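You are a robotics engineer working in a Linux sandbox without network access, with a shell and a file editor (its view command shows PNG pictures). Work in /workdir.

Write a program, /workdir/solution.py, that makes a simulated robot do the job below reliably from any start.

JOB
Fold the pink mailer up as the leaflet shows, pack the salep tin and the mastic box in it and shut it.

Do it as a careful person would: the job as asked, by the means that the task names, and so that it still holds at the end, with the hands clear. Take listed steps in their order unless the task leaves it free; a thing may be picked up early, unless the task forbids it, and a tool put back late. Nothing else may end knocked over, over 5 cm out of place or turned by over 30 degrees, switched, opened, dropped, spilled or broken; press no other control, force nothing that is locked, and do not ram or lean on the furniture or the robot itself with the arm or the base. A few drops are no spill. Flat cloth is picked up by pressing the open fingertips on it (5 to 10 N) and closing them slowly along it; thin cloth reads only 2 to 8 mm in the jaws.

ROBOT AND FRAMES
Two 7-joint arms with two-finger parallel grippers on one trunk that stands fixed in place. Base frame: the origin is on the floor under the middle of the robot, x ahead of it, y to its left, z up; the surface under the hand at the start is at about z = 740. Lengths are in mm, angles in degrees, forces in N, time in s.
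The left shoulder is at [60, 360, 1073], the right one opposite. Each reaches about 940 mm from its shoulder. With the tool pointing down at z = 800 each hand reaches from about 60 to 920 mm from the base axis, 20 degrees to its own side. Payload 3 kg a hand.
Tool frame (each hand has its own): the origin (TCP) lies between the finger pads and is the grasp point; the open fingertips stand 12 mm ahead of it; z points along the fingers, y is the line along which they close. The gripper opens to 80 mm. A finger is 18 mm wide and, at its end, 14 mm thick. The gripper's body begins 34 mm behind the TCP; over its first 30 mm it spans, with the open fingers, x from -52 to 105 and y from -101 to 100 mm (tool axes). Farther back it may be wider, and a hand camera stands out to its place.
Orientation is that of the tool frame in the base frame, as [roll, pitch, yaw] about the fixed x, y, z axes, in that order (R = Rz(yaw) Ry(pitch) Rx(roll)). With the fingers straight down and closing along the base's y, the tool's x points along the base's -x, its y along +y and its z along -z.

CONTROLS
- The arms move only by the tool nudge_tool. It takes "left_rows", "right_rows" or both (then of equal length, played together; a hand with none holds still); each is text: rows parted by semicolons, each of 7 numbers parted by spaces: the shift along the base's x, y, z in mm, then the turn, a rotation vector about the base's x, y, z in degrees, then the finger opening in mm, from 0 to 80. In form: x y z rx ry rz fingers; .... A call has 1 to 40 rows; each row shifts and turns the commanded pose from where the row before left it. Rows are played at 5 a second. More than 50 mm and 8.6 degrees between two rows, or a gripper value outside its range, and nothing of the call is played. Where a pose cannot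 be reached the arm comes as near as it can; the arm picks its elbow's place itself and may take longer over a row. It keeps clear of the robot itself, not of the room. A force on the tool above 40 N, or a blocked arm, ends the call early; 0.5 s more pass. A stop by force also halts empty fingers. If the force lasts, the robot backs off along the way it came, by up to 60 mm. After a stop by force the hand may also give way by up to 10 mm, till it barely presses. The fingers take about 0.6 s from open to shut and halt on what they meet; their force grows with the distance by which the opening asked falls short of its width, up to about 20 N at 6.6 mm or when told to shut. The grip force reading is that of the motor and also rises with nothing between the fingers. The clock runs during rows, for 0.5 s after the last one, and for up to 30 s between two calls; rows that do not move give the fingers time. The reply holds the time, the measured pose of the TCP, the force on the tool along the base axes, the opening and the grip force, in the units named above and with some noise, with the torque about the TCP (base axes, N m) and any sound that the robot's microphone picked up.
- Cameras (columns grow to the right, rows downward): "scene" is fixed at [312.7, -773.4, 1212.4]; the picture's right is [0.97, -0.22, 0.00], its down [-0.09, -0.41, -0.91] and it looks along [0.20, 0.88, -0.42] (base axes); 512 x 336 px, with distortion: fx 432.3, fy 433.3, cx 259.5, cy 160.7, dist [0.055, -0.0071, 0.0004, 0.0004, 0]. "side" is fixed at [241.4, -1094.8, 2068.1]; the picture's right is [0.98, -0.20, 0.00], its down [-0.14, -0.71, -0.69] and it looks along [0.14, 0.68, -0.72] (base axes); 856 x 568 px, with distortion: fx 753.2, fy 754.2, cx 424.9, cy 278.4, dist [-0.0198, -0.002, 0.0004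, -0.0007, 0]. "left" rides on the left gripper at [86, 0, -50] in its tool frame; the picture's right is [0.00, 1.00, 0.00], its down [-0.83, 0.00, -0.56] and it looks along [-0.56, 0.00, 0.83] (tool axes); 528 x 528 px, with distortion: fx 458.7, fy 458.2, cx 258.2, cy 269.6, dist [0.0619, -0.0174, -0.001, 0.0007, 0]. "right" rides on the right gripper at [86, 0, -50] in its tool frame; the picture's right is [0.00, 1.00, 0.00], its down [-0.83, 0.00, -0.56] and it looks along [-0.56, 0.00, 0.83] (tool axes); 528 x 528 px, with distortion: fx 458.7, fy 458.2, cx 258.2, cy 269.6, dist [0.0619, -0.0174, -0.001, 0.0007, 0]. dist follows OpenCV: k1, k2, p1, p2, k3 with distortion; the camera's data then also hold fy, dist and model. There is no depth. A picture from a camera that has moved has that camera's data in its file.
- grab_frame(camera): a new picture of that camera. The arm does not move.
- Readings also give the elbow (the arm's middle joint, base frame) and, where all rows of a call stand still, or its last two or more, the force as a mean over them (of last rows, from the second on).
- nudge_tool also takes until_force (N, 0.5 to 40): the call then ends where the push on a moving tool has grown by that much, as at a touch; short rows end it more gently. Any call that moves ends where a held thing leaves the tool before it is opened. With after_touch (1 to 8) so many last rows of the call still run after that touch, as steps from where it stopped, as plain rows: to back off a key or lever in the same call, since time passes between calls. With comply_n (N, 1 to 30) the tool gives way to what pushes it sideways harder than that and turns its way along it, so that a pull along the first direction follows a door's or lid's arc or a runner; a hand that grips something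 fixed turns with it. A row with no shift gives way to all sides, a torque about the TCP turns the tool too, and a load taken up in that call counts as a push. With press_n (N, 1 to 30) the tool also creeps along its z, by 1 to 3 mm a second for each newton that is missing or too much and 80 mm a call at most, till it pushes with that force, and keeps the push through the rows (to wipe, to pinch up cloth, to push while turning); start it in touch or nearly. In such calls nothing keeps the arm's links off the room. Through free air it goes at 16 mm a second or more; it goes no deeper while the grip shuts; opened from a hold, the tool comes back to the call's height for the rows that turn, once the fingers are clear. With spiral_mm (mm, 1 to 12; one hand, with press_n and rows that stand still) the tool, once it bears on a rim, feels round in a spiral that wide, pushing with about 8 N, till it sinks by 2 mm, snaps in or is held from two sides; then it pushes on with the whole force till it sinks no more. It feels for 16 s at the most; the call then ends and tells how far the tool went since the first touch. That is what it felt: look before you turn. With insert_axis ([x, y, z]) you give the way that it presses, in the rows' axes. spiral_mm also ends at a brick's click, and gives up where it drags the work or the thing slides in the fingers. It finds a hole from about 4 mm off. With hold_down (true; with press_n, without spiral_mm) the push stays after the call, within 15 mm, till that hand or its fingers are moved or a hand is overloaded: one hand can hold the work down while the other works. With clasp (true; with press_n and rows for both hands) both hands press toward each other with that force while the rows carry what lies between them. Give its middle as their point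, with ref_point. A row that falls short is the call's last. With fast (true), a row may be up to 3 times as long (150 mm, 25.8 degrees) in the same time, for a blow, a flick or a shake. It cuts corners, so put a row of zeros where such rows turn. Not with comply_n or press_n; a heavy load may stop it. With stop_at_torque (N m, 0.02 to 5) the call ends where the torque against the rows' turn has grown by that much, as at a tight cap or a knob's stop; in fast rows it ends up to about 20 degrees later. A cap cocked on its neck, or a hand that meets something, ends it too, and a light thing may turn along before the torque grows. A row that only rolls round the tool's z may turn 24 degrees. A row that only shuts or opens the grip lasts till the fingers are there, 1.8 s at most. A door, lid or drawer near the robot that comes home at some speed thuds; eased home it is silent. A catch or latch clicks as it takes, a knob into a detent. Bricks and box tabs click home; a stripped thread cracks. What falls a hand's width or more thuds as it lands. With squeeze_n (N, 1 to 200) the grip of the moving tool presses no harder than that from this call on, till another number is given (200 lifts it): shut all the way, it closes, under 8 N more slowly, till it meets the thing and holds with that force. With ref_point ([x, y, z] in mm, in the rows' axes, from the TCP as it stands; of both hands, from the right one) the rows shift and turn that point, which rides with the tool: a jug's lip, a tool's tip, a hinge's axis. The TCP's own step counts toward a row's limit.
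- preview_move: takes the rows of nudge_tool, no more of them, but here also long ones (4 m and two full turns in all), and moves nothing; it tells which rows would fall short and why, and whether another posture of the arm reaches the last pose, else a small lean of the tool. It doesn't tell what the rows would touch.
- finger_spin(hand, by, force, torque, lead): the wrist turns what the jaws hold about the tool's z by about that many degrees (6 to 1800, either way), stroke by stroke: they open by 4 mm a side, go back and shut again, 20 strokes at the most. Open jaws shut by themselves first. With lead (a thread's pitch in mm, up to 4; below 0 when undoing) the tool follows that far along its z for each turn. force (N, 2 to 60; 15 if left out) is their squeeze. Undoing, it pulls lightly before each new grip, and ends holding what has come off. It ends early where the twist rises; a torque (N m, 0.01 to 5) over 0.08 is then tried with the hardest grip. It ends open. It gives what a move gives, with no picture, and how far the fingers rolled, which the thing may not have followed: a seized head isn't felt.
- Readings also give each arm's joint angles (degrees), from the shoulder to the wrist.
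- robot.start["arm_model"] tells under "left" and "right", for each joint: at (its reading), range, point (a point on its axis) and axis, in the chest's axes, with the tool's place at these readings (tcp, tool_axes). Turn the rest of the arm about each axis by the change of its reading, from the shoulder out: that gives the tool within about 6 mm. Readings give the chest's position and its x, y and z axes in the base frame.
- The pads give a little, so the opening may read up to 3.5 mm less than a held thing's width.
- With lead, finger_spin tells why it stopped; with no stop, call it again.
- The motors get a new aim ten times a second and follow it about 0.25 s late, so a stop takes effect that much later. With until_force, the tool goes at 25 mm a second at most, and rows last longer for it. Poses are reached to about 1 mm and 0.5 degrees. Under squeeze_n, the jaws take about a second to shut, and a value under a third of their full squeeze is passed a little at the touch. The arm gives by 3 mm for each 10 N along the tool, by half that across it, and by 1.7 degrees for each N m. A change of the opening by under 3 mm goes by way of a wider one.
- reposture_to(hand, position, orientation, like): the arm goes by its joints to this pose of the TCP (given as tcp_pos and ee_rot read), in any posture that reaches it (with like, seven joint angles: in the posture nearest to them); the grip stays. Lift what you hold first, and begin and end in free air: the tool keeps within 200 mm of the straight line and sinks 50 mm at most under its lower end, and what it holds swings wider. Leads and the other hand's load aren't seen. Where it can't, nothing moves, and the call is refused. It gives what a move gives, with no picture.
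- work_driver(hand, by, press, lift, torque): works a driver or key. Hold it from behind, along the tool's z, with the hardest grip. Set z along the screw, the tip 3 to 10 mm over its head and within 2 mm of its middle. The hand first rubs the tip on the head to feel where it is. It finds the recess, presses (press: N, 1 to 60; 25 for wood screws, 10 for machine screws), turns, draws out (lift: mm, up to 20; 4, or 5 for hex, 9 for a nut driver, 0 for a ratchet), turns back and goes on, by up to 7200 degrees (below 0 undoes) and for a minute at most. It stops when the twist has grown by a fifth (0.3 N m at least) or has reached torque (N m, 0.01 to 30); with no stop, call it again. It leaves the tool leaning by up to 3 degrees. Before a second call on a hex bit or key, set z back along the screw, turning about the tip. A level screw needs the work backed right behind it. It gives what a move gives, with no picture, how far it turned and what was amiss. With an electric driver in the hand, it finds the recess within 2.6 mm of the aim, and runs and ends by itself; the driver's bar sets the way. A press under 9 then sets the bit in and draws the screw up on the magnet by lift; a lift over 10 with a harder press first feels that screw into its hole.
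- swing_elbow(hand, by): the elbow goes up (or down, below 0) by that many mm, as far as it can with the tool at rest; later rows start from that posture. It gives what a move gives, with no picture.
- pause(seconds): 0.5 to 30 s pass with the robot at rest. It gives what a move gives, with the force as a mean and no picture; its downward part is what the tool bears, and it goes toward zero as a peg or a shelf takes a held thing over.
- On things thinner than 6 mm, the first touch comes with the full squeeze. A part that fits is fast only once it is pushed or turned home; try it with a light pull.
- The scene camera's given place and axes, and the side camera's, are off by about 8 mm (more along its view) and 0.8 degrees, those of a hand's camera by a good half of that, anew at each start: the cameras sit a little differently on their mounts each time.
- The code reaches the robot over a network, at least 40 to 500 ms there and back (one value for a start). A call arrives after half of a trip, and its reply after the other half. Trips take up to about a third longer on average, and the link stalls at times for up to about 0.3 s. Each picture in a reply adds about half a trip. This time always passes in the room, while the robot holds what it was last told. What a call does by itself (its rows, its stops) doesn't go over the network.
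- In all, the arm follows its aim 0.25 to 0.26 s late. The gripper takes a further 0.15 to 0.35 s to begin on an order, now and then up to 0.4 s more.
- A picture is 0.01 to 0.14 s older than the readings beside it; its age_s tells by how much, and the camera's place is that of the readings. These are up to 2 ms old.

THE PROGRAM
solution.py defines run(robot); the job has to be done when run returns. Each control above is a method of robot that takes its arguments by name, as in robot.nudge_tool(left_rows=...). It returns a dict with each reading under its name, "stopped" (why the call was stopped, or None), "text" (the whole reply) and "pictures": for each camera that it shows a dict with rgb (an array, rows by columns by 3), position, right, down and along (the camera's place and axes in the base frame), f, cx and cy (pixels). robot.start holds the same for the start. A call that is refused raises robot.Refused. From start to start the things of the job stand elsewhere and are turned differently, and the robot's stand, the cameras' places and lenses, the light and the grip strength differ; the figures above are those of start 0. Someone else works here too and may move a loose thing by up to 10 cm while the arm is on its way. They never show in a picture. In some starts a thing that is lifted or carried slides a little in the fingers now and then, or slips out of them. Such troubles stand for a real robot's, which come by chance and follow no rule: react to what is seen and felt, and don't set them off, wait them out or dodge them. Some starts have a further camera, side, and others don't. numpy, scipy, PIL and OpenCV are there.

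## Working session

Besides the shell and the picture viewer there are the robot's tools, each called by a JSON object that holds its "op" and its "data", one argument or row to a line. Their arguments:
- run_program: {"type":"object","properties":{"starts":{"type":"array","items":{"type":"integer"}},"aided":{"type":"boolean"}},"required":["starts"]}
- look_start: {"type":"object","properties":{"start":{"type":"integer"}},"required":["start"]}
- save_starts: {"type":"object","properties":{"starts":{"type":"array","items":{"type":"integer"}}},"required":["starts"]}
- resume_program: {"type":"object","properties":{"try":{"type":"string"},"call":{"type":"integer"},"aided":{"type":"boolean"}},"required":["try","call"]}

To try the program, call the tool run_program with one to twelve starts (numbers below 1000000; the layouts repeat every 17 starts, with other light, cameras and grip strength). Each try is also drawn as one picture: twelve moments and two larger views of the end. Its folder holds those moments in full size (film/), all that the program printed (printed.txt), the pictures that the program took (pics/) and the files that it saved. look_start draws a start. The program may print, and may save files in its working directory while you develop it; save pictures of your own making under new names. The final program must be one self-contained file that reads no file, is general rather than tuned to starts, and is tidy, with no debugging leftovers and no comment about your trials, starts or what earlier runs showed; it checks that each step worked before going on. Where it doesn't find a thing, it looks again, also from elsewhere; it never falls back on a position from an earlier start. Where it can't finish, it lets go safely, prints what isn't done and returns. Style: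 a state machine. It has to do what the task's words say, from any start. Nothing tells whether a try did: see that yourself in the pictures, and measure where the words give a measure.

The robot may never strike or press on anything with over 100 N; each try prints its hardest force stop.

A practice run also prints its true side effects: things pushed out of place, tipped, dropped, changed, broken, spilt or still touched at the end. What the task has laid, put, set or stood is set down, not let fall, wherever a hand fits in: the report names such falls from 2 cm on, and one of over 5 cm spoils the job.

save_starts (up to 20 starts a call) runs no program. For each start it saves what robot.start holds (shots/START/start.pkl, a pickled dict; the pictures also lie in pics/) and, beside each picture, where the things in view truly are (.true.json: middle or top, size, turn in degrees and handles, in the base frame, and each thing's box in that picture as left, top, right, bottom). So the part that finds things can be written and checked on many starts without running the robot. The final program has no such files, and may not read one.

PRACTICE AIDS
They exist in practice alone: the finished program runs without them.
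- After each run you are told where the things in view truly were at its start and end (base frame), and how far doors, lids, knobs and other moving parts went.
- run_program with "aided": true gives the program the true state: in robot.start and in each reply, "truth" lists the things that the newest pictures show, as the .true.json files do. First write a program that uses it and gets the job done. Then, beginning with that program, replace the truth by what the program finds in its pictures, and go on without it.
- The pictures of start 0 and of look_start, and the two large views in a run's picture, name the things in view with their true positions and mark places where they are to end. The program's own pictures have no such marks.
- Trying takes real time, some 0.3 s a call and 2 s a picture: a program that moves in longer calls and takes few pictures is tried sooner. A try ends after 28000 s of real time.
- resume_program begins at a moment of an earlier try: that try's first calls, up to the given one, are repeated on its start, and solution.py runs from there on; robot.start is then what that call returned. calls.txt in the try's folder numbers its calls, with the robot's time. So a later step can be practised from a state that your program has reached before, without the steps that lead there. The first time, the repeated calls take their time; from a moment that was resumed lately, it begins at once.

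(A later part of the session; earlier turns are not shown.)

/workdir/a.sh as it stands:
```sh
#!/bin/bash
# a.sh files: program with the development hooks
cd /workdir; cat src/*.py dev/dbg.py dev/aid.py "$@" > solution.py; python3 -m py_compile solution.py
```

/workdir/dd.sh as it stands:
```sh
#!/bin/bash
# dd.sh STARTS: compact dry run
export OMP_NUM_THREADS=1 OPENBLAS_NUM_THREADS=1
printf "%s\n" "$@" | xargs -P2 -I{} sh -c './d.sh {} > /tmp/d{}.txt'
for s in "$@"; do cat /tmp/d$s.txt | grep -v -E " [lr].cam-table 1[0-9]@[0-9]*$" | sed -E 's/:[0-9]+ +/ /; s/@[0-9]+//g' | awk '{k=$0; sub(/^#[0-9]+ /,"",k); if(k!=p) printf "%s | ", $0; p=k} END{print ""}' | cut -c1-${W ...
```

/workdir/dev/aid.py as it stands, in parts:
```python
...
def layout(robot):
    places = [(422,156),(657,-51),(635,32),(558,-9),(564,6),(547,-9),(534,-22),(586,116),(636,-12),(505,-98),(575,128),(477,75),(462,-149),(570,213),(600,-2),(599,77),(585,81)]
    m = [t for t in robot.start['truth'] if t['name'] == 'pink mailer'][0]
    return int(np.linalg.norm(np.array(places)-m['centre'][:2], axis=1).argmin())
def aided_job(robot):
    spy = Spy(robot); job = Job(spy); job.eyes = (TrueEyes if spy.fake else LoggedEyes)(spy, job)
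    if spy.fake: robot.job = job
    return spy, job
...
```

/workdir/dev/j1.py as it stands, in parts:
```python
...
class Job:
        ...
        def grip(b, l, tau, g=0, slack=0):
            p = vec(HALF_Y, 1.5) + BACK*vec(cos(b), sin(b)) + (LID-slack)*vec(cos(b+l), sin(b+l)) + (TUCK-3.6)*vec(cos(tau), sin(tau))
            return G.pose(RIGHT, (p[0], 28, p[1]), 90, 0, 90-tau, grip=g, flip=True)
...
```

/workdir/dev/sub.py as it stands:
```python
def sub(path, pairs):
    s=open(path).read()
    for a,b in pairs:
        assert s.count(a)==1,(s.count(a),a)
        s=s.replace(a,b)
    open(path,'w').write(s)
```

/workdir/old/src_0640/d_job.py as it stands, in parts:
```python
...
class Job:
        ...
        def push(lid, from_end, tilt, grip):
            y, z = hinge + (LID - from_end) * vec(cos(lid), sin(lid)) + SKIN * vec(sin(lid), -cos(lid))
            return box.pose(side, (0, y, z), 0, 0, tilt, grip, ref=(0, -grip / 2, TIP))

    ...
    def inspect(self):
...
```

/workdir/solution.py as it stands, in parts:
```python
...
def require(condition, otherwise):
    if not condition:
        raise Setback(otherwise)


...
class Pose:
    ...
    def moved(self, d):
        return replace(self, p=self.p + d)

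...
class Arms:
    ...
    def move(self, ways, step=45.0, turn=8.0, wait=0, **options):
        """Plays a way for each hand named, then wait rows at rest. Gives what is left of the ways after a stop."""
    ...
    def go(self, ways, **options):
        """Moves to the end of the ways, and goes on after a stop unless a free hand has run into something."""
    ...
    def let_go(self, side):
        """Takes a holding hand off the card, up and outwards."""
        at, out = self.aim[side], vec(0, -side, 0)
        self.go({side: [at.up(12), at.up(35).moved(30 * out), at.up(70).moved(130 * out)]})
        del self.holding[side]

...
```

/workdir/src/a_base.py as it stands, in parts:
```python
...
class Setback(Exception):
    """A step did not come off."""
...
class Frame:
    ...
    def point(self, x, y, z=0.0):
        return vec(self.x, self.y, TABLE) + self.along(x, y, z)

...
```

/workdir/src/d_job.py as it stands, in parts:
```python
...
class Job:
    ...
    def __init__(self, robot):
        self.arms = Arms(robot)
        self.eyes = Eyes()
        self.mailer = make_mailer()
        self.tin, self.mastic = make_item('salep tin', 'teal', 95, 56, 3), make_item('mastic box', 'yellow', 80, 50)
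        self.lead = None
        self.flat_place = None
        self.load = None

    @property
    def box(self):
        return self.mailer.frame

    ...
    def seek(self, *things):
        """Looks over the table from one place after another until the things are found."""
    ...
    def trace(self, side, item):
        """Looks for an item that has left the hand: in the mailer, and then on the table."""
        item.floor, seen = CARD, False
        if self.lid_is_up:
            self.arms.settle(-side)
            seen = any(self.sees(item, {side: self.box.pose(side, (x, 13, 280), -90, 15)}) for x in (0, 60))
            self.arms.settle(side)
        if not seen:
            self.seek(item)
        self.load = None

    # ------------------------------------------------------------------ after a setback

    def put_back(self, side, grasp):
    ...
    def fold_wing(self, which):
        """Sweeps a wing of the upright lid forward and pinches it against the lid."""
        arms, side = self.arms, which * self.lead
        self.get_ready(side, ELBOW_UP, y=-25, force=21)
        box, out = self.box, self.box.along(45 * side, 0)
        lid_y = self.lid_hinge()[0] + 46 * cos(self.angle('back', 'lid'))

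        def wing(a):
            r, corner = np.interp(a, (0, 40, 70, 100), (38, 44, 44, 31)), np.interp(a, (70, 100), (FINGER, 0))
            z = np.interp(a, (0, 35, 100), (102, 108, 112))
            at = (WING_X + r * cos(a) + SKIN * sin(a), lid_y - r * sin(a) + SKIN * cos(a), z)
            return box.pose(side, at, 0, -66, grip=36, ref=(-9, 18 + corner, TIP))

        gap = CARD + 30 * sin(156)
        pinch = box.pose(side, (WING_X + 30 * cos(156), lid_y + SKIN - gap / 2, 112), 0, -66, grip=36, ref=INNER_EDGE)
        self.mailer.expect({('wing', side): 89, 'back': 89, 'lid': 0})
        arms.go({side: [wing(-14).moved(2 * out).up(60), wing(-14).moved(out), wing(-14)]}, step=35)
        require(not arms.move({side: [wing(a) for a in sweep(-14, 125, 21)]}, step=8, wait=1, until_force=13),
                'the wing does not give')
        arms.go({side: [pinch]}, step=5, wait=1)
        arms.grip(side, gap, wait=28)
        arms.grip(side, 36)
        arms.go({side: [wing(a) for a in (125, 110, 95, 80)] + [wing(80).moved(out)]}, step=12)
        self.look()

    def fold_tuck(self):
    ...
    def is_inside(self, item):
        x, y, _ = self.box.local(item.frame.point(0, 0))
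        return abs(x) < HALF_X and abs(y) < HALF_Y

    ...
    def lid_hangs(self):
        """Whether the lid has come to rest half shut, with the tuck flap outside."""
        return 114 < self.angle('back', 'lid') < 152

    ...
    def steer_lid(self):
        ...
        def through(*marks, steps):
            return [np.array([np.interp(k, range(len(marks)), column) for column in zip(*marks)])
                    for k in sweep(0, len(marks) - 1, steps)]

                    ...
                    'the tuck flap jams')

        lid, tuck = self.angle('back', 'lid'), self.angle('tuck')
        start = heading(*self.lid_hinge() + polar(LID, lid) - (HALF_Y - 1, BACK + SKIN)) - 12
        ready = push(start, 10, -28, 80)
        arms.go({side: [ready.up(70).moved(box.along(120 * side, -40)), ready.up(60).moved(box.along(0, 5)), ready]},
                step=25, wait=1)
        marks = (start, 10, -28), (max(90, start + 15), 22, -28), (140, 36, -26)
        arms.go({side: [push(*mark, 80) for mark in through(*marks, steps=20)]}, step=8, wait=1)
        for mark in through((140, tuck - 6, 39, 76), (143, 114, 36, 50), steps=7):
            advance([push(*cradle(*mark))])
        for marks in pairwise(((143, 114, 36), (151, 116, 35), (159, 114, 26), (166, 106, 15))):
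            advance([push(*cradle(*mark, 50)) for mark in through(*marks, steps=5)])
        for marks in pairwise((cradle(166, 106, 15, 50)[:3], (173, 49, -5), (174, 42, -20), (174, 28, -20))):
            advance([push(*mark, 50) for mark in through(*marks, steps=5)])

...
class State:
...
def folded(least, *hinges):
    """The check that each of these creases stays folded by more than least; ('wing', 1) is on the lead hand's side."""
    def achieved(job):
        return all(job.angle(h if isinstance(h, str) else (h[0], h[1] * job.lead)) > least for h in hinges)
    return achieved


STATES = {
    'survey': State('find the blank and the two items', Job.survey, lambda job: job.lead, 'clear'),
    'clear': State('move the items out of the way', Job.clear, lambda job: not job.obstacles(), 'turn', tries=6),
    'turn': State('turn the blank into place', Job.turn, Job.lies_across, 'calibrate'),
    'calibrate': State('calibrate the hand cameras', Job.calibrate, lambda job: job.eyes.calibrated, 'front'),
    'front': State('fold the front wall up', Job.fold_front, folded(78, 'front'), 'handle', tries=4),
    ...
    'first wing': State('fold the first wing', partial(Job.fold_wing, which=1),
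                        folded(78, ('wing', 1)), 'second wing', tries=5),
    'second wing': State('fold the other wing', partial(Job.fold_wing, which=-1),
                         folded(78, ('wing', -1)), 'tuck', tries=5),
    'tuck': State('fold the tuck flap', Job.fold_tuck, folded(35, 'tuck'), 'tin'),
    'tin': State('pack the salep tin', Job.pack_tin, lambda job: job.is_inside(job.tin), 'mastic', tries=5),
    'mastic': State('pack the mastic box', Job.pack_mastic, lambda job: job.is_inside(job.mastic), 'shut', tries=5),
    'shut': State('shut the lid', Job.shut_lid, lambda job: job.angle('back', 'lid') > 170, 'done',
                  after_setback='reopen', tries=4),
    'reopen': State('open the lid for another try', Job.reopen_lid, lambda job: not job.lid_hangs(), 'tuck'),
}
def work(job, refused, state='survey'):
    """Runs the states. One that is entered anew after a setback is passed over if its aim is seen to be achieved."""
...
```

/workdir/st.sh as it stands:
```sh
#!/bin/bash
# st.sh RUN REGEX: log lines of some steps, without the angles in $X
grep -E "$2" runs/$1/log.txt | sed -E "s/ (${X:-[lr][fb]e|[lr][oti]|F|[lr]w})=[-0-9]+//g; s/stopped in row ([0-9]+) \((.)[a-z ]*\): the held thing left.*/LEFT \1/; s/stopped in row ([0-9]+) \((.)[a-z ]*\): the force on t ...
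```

View /workdir/pics/m.png

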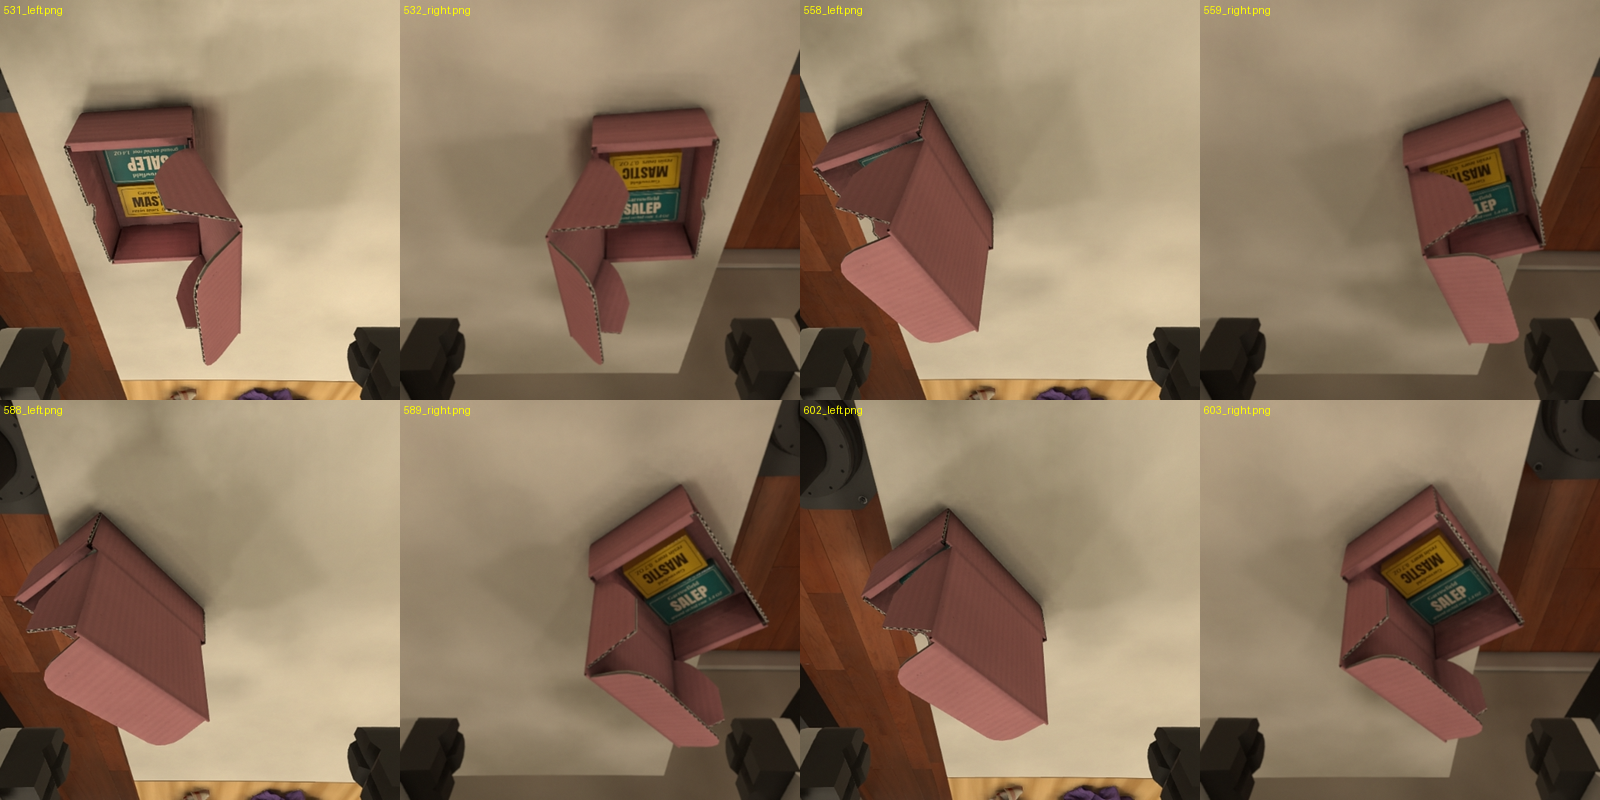

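```bash
cd /workdir; python3 - <<'E'
from PIL import Image, ImageDraw
P='runs/059_start110/pics/'
L=[('465_left',(70,120,290,340)),('466_right',(230,190,450,410)),('509_left',(50,110,270,330)),('531_left',(70,120,290,340)),('532_right',(220,190,440,410)),('558_left',(0,110,220,330)),('559_right',(270,190,490,410)),('589_right',(280,190,500,410))]
M=Image.new('RGB',(1760,880))
for i,(n,b) in enumerate(L):
    im=Image.open(P+n+'.png').convert('RGB').crop(b).resize((440,440),Image.LANCZOS).point(lambda v:min(255,int(255*(v/170)**0.8))); ImageDraw.Draw(im).text((4,4),n,fill=(0,0,255)); M.paste(im,(i%4*440,i//4*440))
M.save('pics/m.png')
E
```

```text
(no output)
```

View /workdir/pics/m.png

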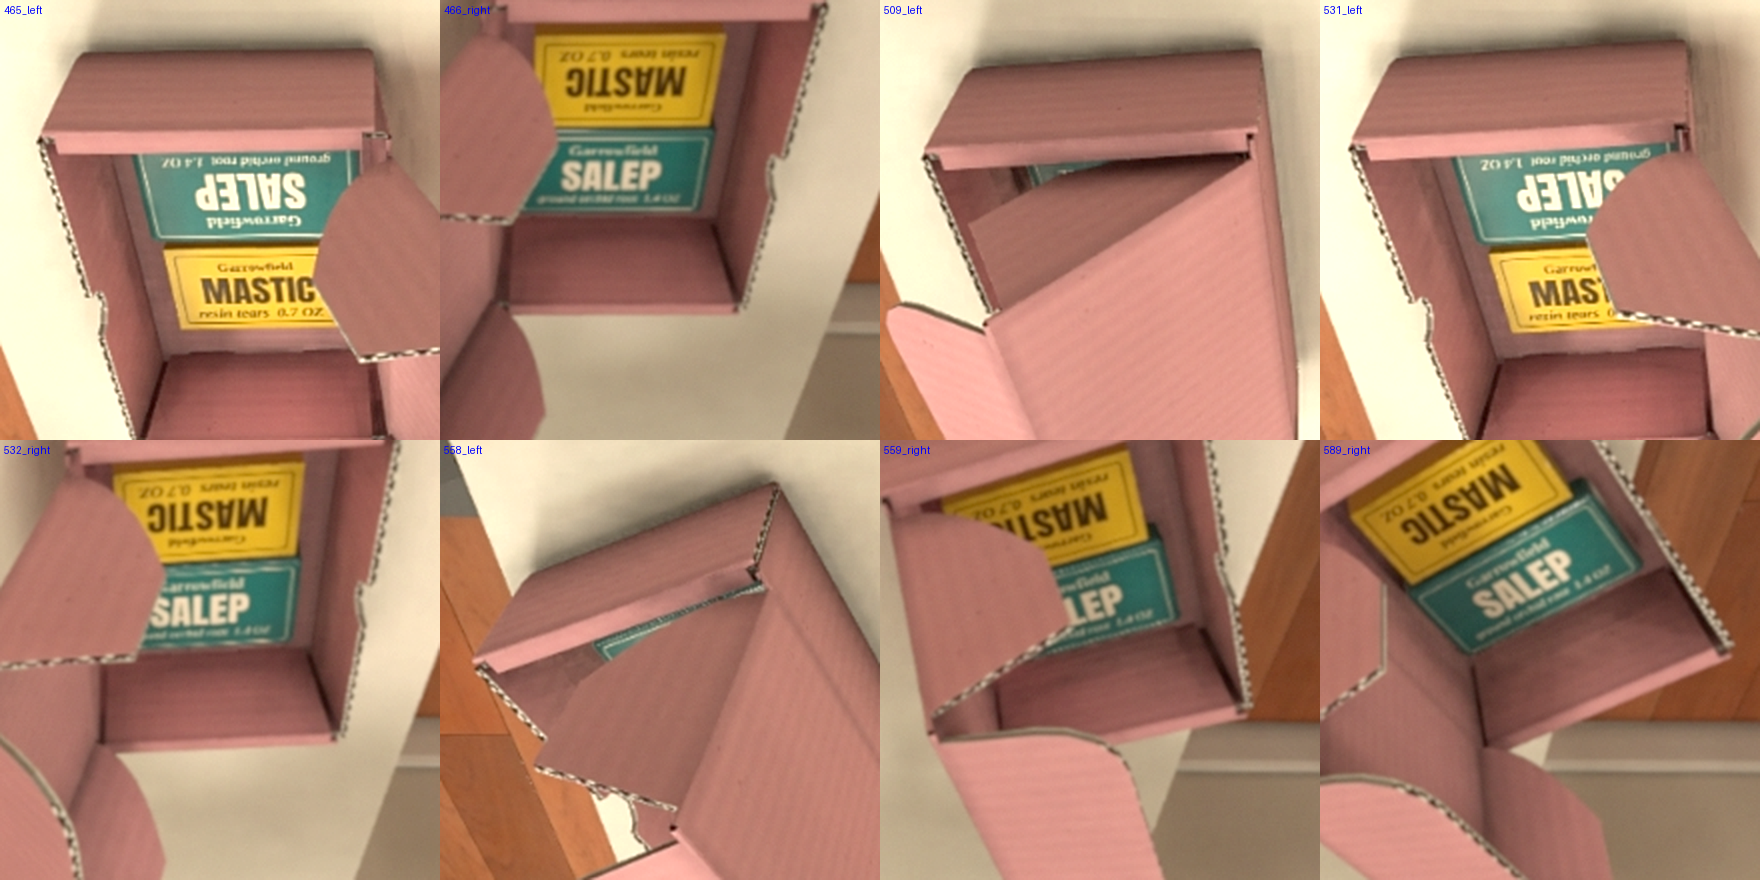

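```bash
cd /workdir; for s in 25 19 33 17 20; do W=170 ./st.sh 058_start$s "^#[0-9]+ (steer_lid|shut_lid)" | tail -n +10 | head -9; echo; done; sed -n 425,475p runs/059_start108/calls.txt | awk '{printf "%s %.1f %s; ", $1, $2-p, substr($4,1,1); p=$2}'
```

```text
#470 steer_lid L[0.7 -19.2 96.6] f[-1.0 -1.2 2.3] g50.5 | B=91 LID=56 T=119 | m 519 70 y-76 
#471 steer_lid L[0.4 -22.1 91.3] f[1.9 -1.7 6.1] g50.7 | B=91 LID=64 T=116 | m 519 70 y-76 
#472 steer_lid L[0.6 -24.4 88.2] f[-1.5 -2.1 6.7] g51.0 | B=91 LID=70 T=112 | m 519 70 y-76 
#473 steer_lid L[0.6 -24.8 88.6] f[-2.1 -4.4 13.7] g53.1 | B=91 LID=75 T=100 | m 519 70 y-76 
#474 steer_lid L[-0.8 -26.7 88.9] f[-0.6 1.8 1.7] g50.4 | B=91 LID=85 T=94 | m 519 70 y-76 
#475 steer_lid L[0.3 -40.9 90.3] f[-0.2 -0.6 -0.4] g49.9 | LID=86 T=93 | m 519 70 y-76 
#476 shut_lid L[0.4 -42.5 88.9] f[0.8 -0.2 0.6] g49.9 | LID=86 T=93 | m 519 70 y-76 
#477 shut_lid L[0.4 -42.8 85.6] f[-0.0 0.6 2.2] g49.9 | LID=86 T=93 | m 519 70 y-76 
#478 shut_lid L[0.1 -43.3 82.9] f[1.3 -0.0 2.3] g50.0 | LID=89 T=91 | m 519 70 y-76 

#422 steer_lid R[0.2 -18.3 96.1] f[0.1 -1.4 3.7] g50.4 | B=91 LID=57 T=120 | m 540 -65 y-91 
#423 steer_lid R[0.3 -21.2 92.8] f[0.6 -0.2 1.6] g50.4 | B=91 LID=63 T=117 | m 540 -65 y-91 LEFT 6
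#426 steer_lid R[0.5 -21.6 91.9] f[0.5 -3.9 6.7] g50.1 | B=91 LID=64 T=118 | m 541 -65 y-91 
#427 steer_lid R[0.6 -24.4 87.8] f[0.3 -1.5 7.8] g51.5 | B=91 LID=70 T=113 | m 541 -65 y-91 
#428 steer_lid R[0.5 -24.2 87.0] f[1.6 -4.2 11.6] g54.4 | B=90 LID=77 T=98 | m 541 -65 y-91 
#429 steer_lid R[2.2 -27.1 88.2] f[0.4 1.5 1.9] g50.8 | B=91 LID=86 T=93 | m 541 -65 y-91 
#430 steer_lid R[1.0 -41.1 88.7] f[-0.4 -1.0 -0.3] g50.6 | LID=87 T=92 | m 541 -65 y-91 
#431 shut_lid R[1.1 -42.9 87.1] f[-0.3 0.8 -0.2] g50.6 | LID=87 T=92 | m 541 -65 y-91 
#432 shut_lid R[1.0 -43.3 84.8] f[-0.1 -0.3 1.9] g50.2 | LID=87 T=92 | m 541 -65 y-91 

#444 steer_lid R[1.2 -21.6 98.3] f[0.4 -1.6 3.3] g49.9 | B=91 LID=57 T=115 | m 523 -59 y-92 
#445 steer_lid R[0.8 -23.6 92.1] f[1.2 -3.9 6.1] g50.0 | B=91 LID=64 T=113 | m 523 -59 y-92 
#446 steer_lid R[0.8 -26.6 88.1] f[0.5 1.2 3.8] g50.9 | B=91 LID=71 T=106 | m 523 -59 y-92 
#447 steer_lid R[0.4 -26.8 87.4] f[1.9 -5.4 9.9] g51.3 | B=91 LID=76 T=98 | m 523 -59 y-91 
#448 steer_lid R[0.5 -29.0 89.2] f[1.1 0.3 3.8] g49.6 | LID=85 T=94 | m 523 -59 y-92 
#449 steer_lid R[0.4 -43.1 90.8] f[-0.6 -0.3 1.5] g49.6 | LID=85 T=94 | m 523 -59 y-92 
#450 shut_lid R[0.9 -45.6 88.7] f[-0.0 0.3 -0.4] g49.6 | LID=85 T=94 | m 523 -59 y-92 
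#451 shut_lid R[1.4 -45.7 86.0] f[-0.9 -0.8 2.2] g49.5 | LID=86 T=93 | m 523 -59 y-92 
#452 shut_lid R[1.8 -45.7 83.5] f[-0.4 -0.5 1.5] g49.7 | LID=88 T=91 | m 523 -59 y-92 

#447 steer_lid R[0.3 -22.2 97.6] f[-1.6 -0.7 2.1] g50.6 | B=91 LID=57 T=116 | m 496 -58 y-93 
#448 steer_lid R[-0.0 -25.0 91.6] f[1.5 -3.2 5.9] g50.6 | B=91 LID=65 T=112 | m 496 -58 y-93 
#449 steer_lid R[-0.5 -27.6 87.8] f[0.4 0.0 5.8] g51.1 | B=91 LID=72 T=105 | m 496 -58 y-93 
#450 steer_lid R[-0.3 -28.5 85.4] f[1.5 -2.1 6.2] g50.5 | B=91 LID=79 T=97 | m 496 -58 y-93 
#451 steer_lid R[-0.3 -30.3 89.7] f[-0.4 3.4 2.6] g50.1 | LID=84 T=94 | m 496 -58 y-93 
#452 steer_lid R[1.1 -44.2 89.9] f[-1.4 0.0 -0.6] g49.8 | LID=85 T=93 | m 496 -58 y-93 
#453 shut_lid R[0.8 -46.5 88.4] f[0.4 0.3 -1.3] g49.8 | LID=85 T=93 | m 496 -58 y-93 
#454 shut_lid R[0.7 -46.6 85.7] f[1.1 -0.4 1.6] g49.5 | LID=86 T=92 | m 496 -58 y-93 
#455 shut_lid R[0.6 -46.7 82.8] f[-1.0 1.0 1.9] g49.5 | LID=89 T=90 | m 496 -58 y-93 

#485 steer_lid R[-0.6 -21.8 97.1] f[1.7 -1.0 3.4] g51.1 | B=91 LID=58 T=115 | m 498 -58 y-87 
#486 steer_lid R[-0.8 -24.2 91.1] f[1.9 -3.4 5.8] g51.1 | B=91 LID=65 T=112 | m 498 -58 y-87 
#487 steer_lid R[-0.7 -26.8 87.3] f[0.5 -0.3 4.4] g51.6 | B=91 LID=72 T=105 | m 498 -58 y-87 
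#488 steer_lid R[-1.1 -27.7 85.1] f[0.2 -0.3 4.3] g51.1 | B=91 LID=79 T=97 | m 498 -58 y-87 
#489 steer_lid R[-0.8 -30.2 88.7] f[0.0 0.6 1.5] g50.0 | LID=86 T=93 | m 498 -58 y-87 
#490 steer_lid R[-1.2 -44.7 88.9] f[0.7 -0.1 0.0] g50.0 | LID=86 T=93 | m 498 -58 y-87 
#491 shut_lid R[-1.0 -46.4 87.7] f[0.5 0.1 -0.7] g50.0 | LID=86 T=93 | m 498 -58 y-87 
#492 shut_lid R[-1.1 -46.4 85.9] f[-0.3 0.0 1.9] g49.9 | LID=86 T=92 | m 498 -58 y-87 
#493 shut_lid R[-1.1 -46.6 83.0] f[0.3 -0.1 1.5] g49.9 | LID=89 T=91 | m 498 -58 y-87 

425 914.9 n; 426 1.1 n; 427 1.7 n; 428 0.2 g; 429 2.1 n; 430 2.1 r; 431 3.9 n; 432 4.8 n; 433 1.7 n; 434 1.0 n; 435 1.6 n; 436 1.5 n; 437 1.5 n; 438 1.6 n; 439 2.2 n; 440 2.6 n; 441 2.8 n; 442 1.9 n; 443 1.8 n; 444 2.1 n; 445 1.9 n; 446 2.0 n; 447 1.9 n; 448 3.6 n; 449 1.0 n; 450 2.3 n; 451 0.2 g; 452 0.2 g; 453 2.5 n; 454 3.3 n; 455 2.2 n; 456 1.9 n; 457 1.8 n; 458 1.5 n; 459 1.5 n; 460 1.7 n; 461 0.1 g; 462 1.8 n; 463 2.9 n; 464 1.6 n; 465 8.6 n; 466 1.9 n; 467 3.2 n; 468 1.7 n; 469 3.0 n; 470 2.2 n; 471 0.2 g; 472 0.2 g; 473 2.5 n; 474 3.3 n; 475 2.2 n; 
```

```bash
cd /workdir; grep -h ^EYES runs/058_start*/log.txt | grep -E " [lr]w [-0-9]+/[0-9][0-9]" | cut -c1-140; echo; for r in runs/058_start*; do grep -E "^#[0-9]+ steer_lid" $r/log.txt | head -1 | grep -oE "[lr]w=[0-9]+" | tr '\n' ' '; done; echo; grep -n -A32 "def steer_lid" old/src_0750/d_job.py | tail -14
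```

```text
EYES fold_wing follow pink m True 270/284 0.9s d 1.3 0.4 0.3 |lt 90/87 rt 90/86 ri 90/93 rw 90/88
EYES fold_wing follow pink m True 258/274 0.9s d -0.1 0.7 0.4 |lt 90/86 li 90/93 rw 94/92
EYES leave follow pink m True 818/869 1.0s d 0.5 0.2 0.3 |lt 90/86 li 90/93 rw 94/92
EYES shut_lid follow pink m True 476/505 1.3s d 0.6 0.3 0.3 |lt 90/86 li 90/93 rw 95/92
EYES fold_wing follow pink m True 233/270 2.2s d 0.2 0.2 0.4 |lbe 86/90 lt 90/84 li 90/95 rw 94/90
EYES stow follow pink m True 374/406 1.4s d 1.2 1.1 0.5 |LID -13/-16 lbe 86/89 lt 90/84 li 90/95 rw 95/90
EYES recover follow pink m True 612/663 4.2s d 0.7 0.5 0.2 |lbe 86/90 lt 90/84 li 90/95 rw 67/90
EYES get_ready follow pink m True 246/285 0.6s d 0.8 0.4 0.3 |T 62/66 lbe 86/90 lt 90/84 li 90/95 rw 67/90
EYES shut_lid follow pink m True 540/577 1.4s d 0.5 0.0 0.1 |lbe 86/90 lt 90/85 li 90/95 rw 92/89
EYES fold_wing follow pink m True 243/264 2.9s d -1.1 1.1 -0.1 |T -11/1 li 90/93 rt 90/81 ri 90/99 lw 94/90
EYES stow follow pink m True 318/339 0.8s d -0.2 1.1 -0.2 |lt 90/87 li 90/93 rt 90/81 lw 88/90
EYES fold_wing follow pink m True 267/282 0.9s d 1.1 1.0 0.4 |lt 90/81 li 90/98 rw 94/91
EYES stow follow pink m True 421/443 0.6s d 1.2 -0.2 0.4 |lt 90/81 li 90/98 rw 93/91
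EYES leave follow pink m True 810/873 1.3s d 1.8 0.4 0.3 |lt 90/81 li 90/98 rw 93/91
EYES shut_lid follow pink m True 534/554 1.3s d 2.1 1.2 0.3 |lt 90/81 li 90/98 rt 90/87 rw 93/91
EYES fold_wing follow pink m True 273/283 1.0s d 0.2 0.8 -0.4 |rt 90/83 ri 90/96 lw 93/90
EYES fold_wing follow pink m True 256/272 1.0s d 0.0 -0.1 -0.0 |rt 90/83 ri 90/96 rw 93/90
EYES stow follow pink m True 417/442 0.5s d -0.1 0.3 -0.2 |rt 90/83 rw 93/90
EYES shut_lid follow pink m True 532/561 1.3s d -0.1 0.5 -0.5 |rt 90/83 ri 90/96 lw 93/90
EYES fold_wing follow pink m True 268/287 0.8s d -0.3 -0.4 -0.3 |lt 90/83 li 90/96 rt 90/85 ri 90/94 rw 94/90
EYES get_ready follow pink m True 577/613 1.3s d -0.2 -0.4 -0.7 |lt 90/83 li 90/96 rt 90/85 ri 90/94 rw 93/90
EYES shut_lid follow pink m True 476/500 1.4s d -0.6 -0.4 -0.1 |lt 90/83 li 90/96 rt 90/85 ri 90/94 rw 93/90
EYES fold_wing follow pink m True 274/289 0.9s d 1.3 -0.1 0.1 |lt 90/86 li 90/93 rt 90/86 ri 90/94 rw 94/91
EYES get_ready follow pink m True 576/621 1.0s d 1.8 -0.1 -0.1 |lt 90/86 li 90/93 rt 90/86 ri 90/94 rw 94/91
EYES stow follow pink m True 424/446 0.8s d 1.4 -0.6 0.2 |lt 90/86 li 90/93 rt 90/86 lw 89/92
EYES leave follow pink m True 825/883 1.1s d 1.3 0.2 -0.1 |lt 90/86 li 90/93 rt 90/86 ri 90/94 lw 89/92

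lw=90 rw=93 lw=90 rw=87 lw=90 rw=92 lw=92 rw=90 lw=91 rw=91 lw=90 rw=90 lw=91 rw=92 lw=92 rw=91 lw=90 rw=90 lw=90 rw=90 lw=89 rw=90 lw=92 rw=91 
721-        arms.go({side: [push(*mark, 80) for mark in through((start, 15, -28), (90, 22, -28), (132, 36, -26), steps=18)]},
722-                step=8, wait=1)
723-        for mark in through((132, tuck - 6, 43, 76), (136, 114, 41, 55), steps=6):
724-            arms.go({side: [push(*cradle(*mark))]}, step=4, wait=1)
725-        for a, b in (((136, 114, 41), (149, 116, 39)), ((149, 116, 39), (158, 114, 29)), ((158, 114, 29), (166, 106, 15))):
726-            arms.go({side: [push(*cradle(*mark, 55)) for mark in through(a, b, steps=5)]}, step=4, wait=1)
727-        arms.go({side: [push(*mark, 55) for mark in through(cradle(166, 106, 15, 55)[:3], (168, 45, -20), (170, 28, -20), steps=10)]},
728-                step=4, wait=1)
729-
730-    def shut_lid(self):
731-        arms, side = self.arms, self.lead
732-        self.get_ready(side, ELBOW_UP)
733-        self.mailer.expect({'back': 90, 'lid': 91, 'tuck': 88})
734-        if self.angle('back', 'lid') < 152:
```

```bash
cd /workdir; cat dev/y4.py; cp solution.py old/solution_059.py; python3 - <<'E'
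import sys; sys.path.insert(0,'dev')
from sub import sub
sub('src/d_job.py', [
('(173, 49, -5), (174, 42, -20), (174, 28, -20)', '(170, 43, 2), (174, 40, -12), (174, 28, -20)'),
('''        arms.go({side: [push(*mark, 80) for mark in through(*marks, steps=20)]}, step=8, wait=1)
''','''        way = [push(*mark, 80) for mark in through(*marks, steps=20)]
        require(not arms.move({side: way}, step=8, wait=1, until_force=12), 'the lid does not come down')
'''),
('''[wing(80).moved(out)]}, step=12)
''','''[wing(80).moved(out)]}, step=12)
        arms.let_go(-side)
'''),
("folded(78, ('wing', 1))", "folded(84, ('wing', 1))"),
("folded(78, ('wing', -1))", "folded(84, ('wing', -1))"),
("not job.lid_hangs(), 'tuck'),", "not job.lid_hangs(), 'first wing'),"),
("lambda job: job.is_inside(job.tin)", "lambda job: job.tin in job.packed"),
("lambda job: job.is_inside(job.mastic)", "lambda job: job.mastic in job.packed"),
('''        self.load = None

    @property
    def box''','''        self.load = None
        self.packed = set()

    @property
    def box'''),
('''            self.seek(item)
        self.load = None
''','''            self.seek(item)
        if self.lid_is_up and self.is_inside(item):
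            self.packed.add(item)
        self.load = None
'''),
])
E
```

```text
def run(robot):
    spy, job = aided_job(robot); n = layout(robot)
    if n in (3, 9):
        latch, count = job.latch, [0]
        def faulty(side):
            count[0] += 1
            if count[0] != (2 if n == 3 else 1): return latch(side)
            a = job.arms; a.grip(side, 70); a.go({side: [a.aim[side].up(80)]})
        job.latch = faulty
    if n == 5:
        go, seen = job.arms.go, [0]
        def spied(ways, **kw):
            go(ways, **kw)
            if inspect.stack(0)[1].function == 'advance':
                seen[0] += 1
                if seen[0] == 9: raise Setback('INJECTED')
        job.arms.go = spied
    work(job, robot.Refused)
```

```bash
cd /workdir; python3 - <<'E'
import sys; sys.path.insert(0,'dev')
from sub import sub
sub('src/d_job.py', [("after_setback='reopen', tries=4)", "after_setback='reopen', tries=6)")])
E
cat > dev/y5.py <<'E'
def run(robot):
    spy, job = aided_job(robot); n = layout(robot)
    aborts = {5: [9], 12: [10, 10], 15: [4, 8], 3: [11]}.get(n, [])
    go, seen, shut, began = job.arms.go, [0], job.steer_lid, []
    def spied(ways, **kw):
        go(ways, **kw)
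        if inspect.stack(0)[1].function == 'advance':
            seen[0] += 1
            if aborts and seen[0] == aborts[0]: aborts.pop(0); raise Setback('INJECTED')
    def counted():
        seen[0] = 0; began.append(1); shut()
    job.arms.go, job.steer_lid = spied, counted
    if n in (13, 14):
        name = 'first wing' if n == 13 else 'second wing'; old = STATES[name]; grip, count = job.arms.grip, [0]
        STATES[name] = replace(old, achieved=lambda j: old.achieved(j) or not began)
        def press(side, opening, wait=2, **kw):
            if wait == 28:
                count[0] += 1
                if count[0] == n-12: opening, wait = (28, 6) if n == 13 else (23, 10)
            grip(side, opening, wait, **kw)
        job.arms.grip = press
    work(job, robot.Refused)
E
./a.sh dev/y5.py; W=6000 ./dd.sh 13 5 | tr '|' '\n' | grep -E "==|Could|steer|reopen|Error|line|mailer"
```

```text
== 13 
 The mailer is folded, packed and shut. 
== 5 
 Could not shut the lid: INJECTED. 
 The mailer is folded, packed and shut. 
```

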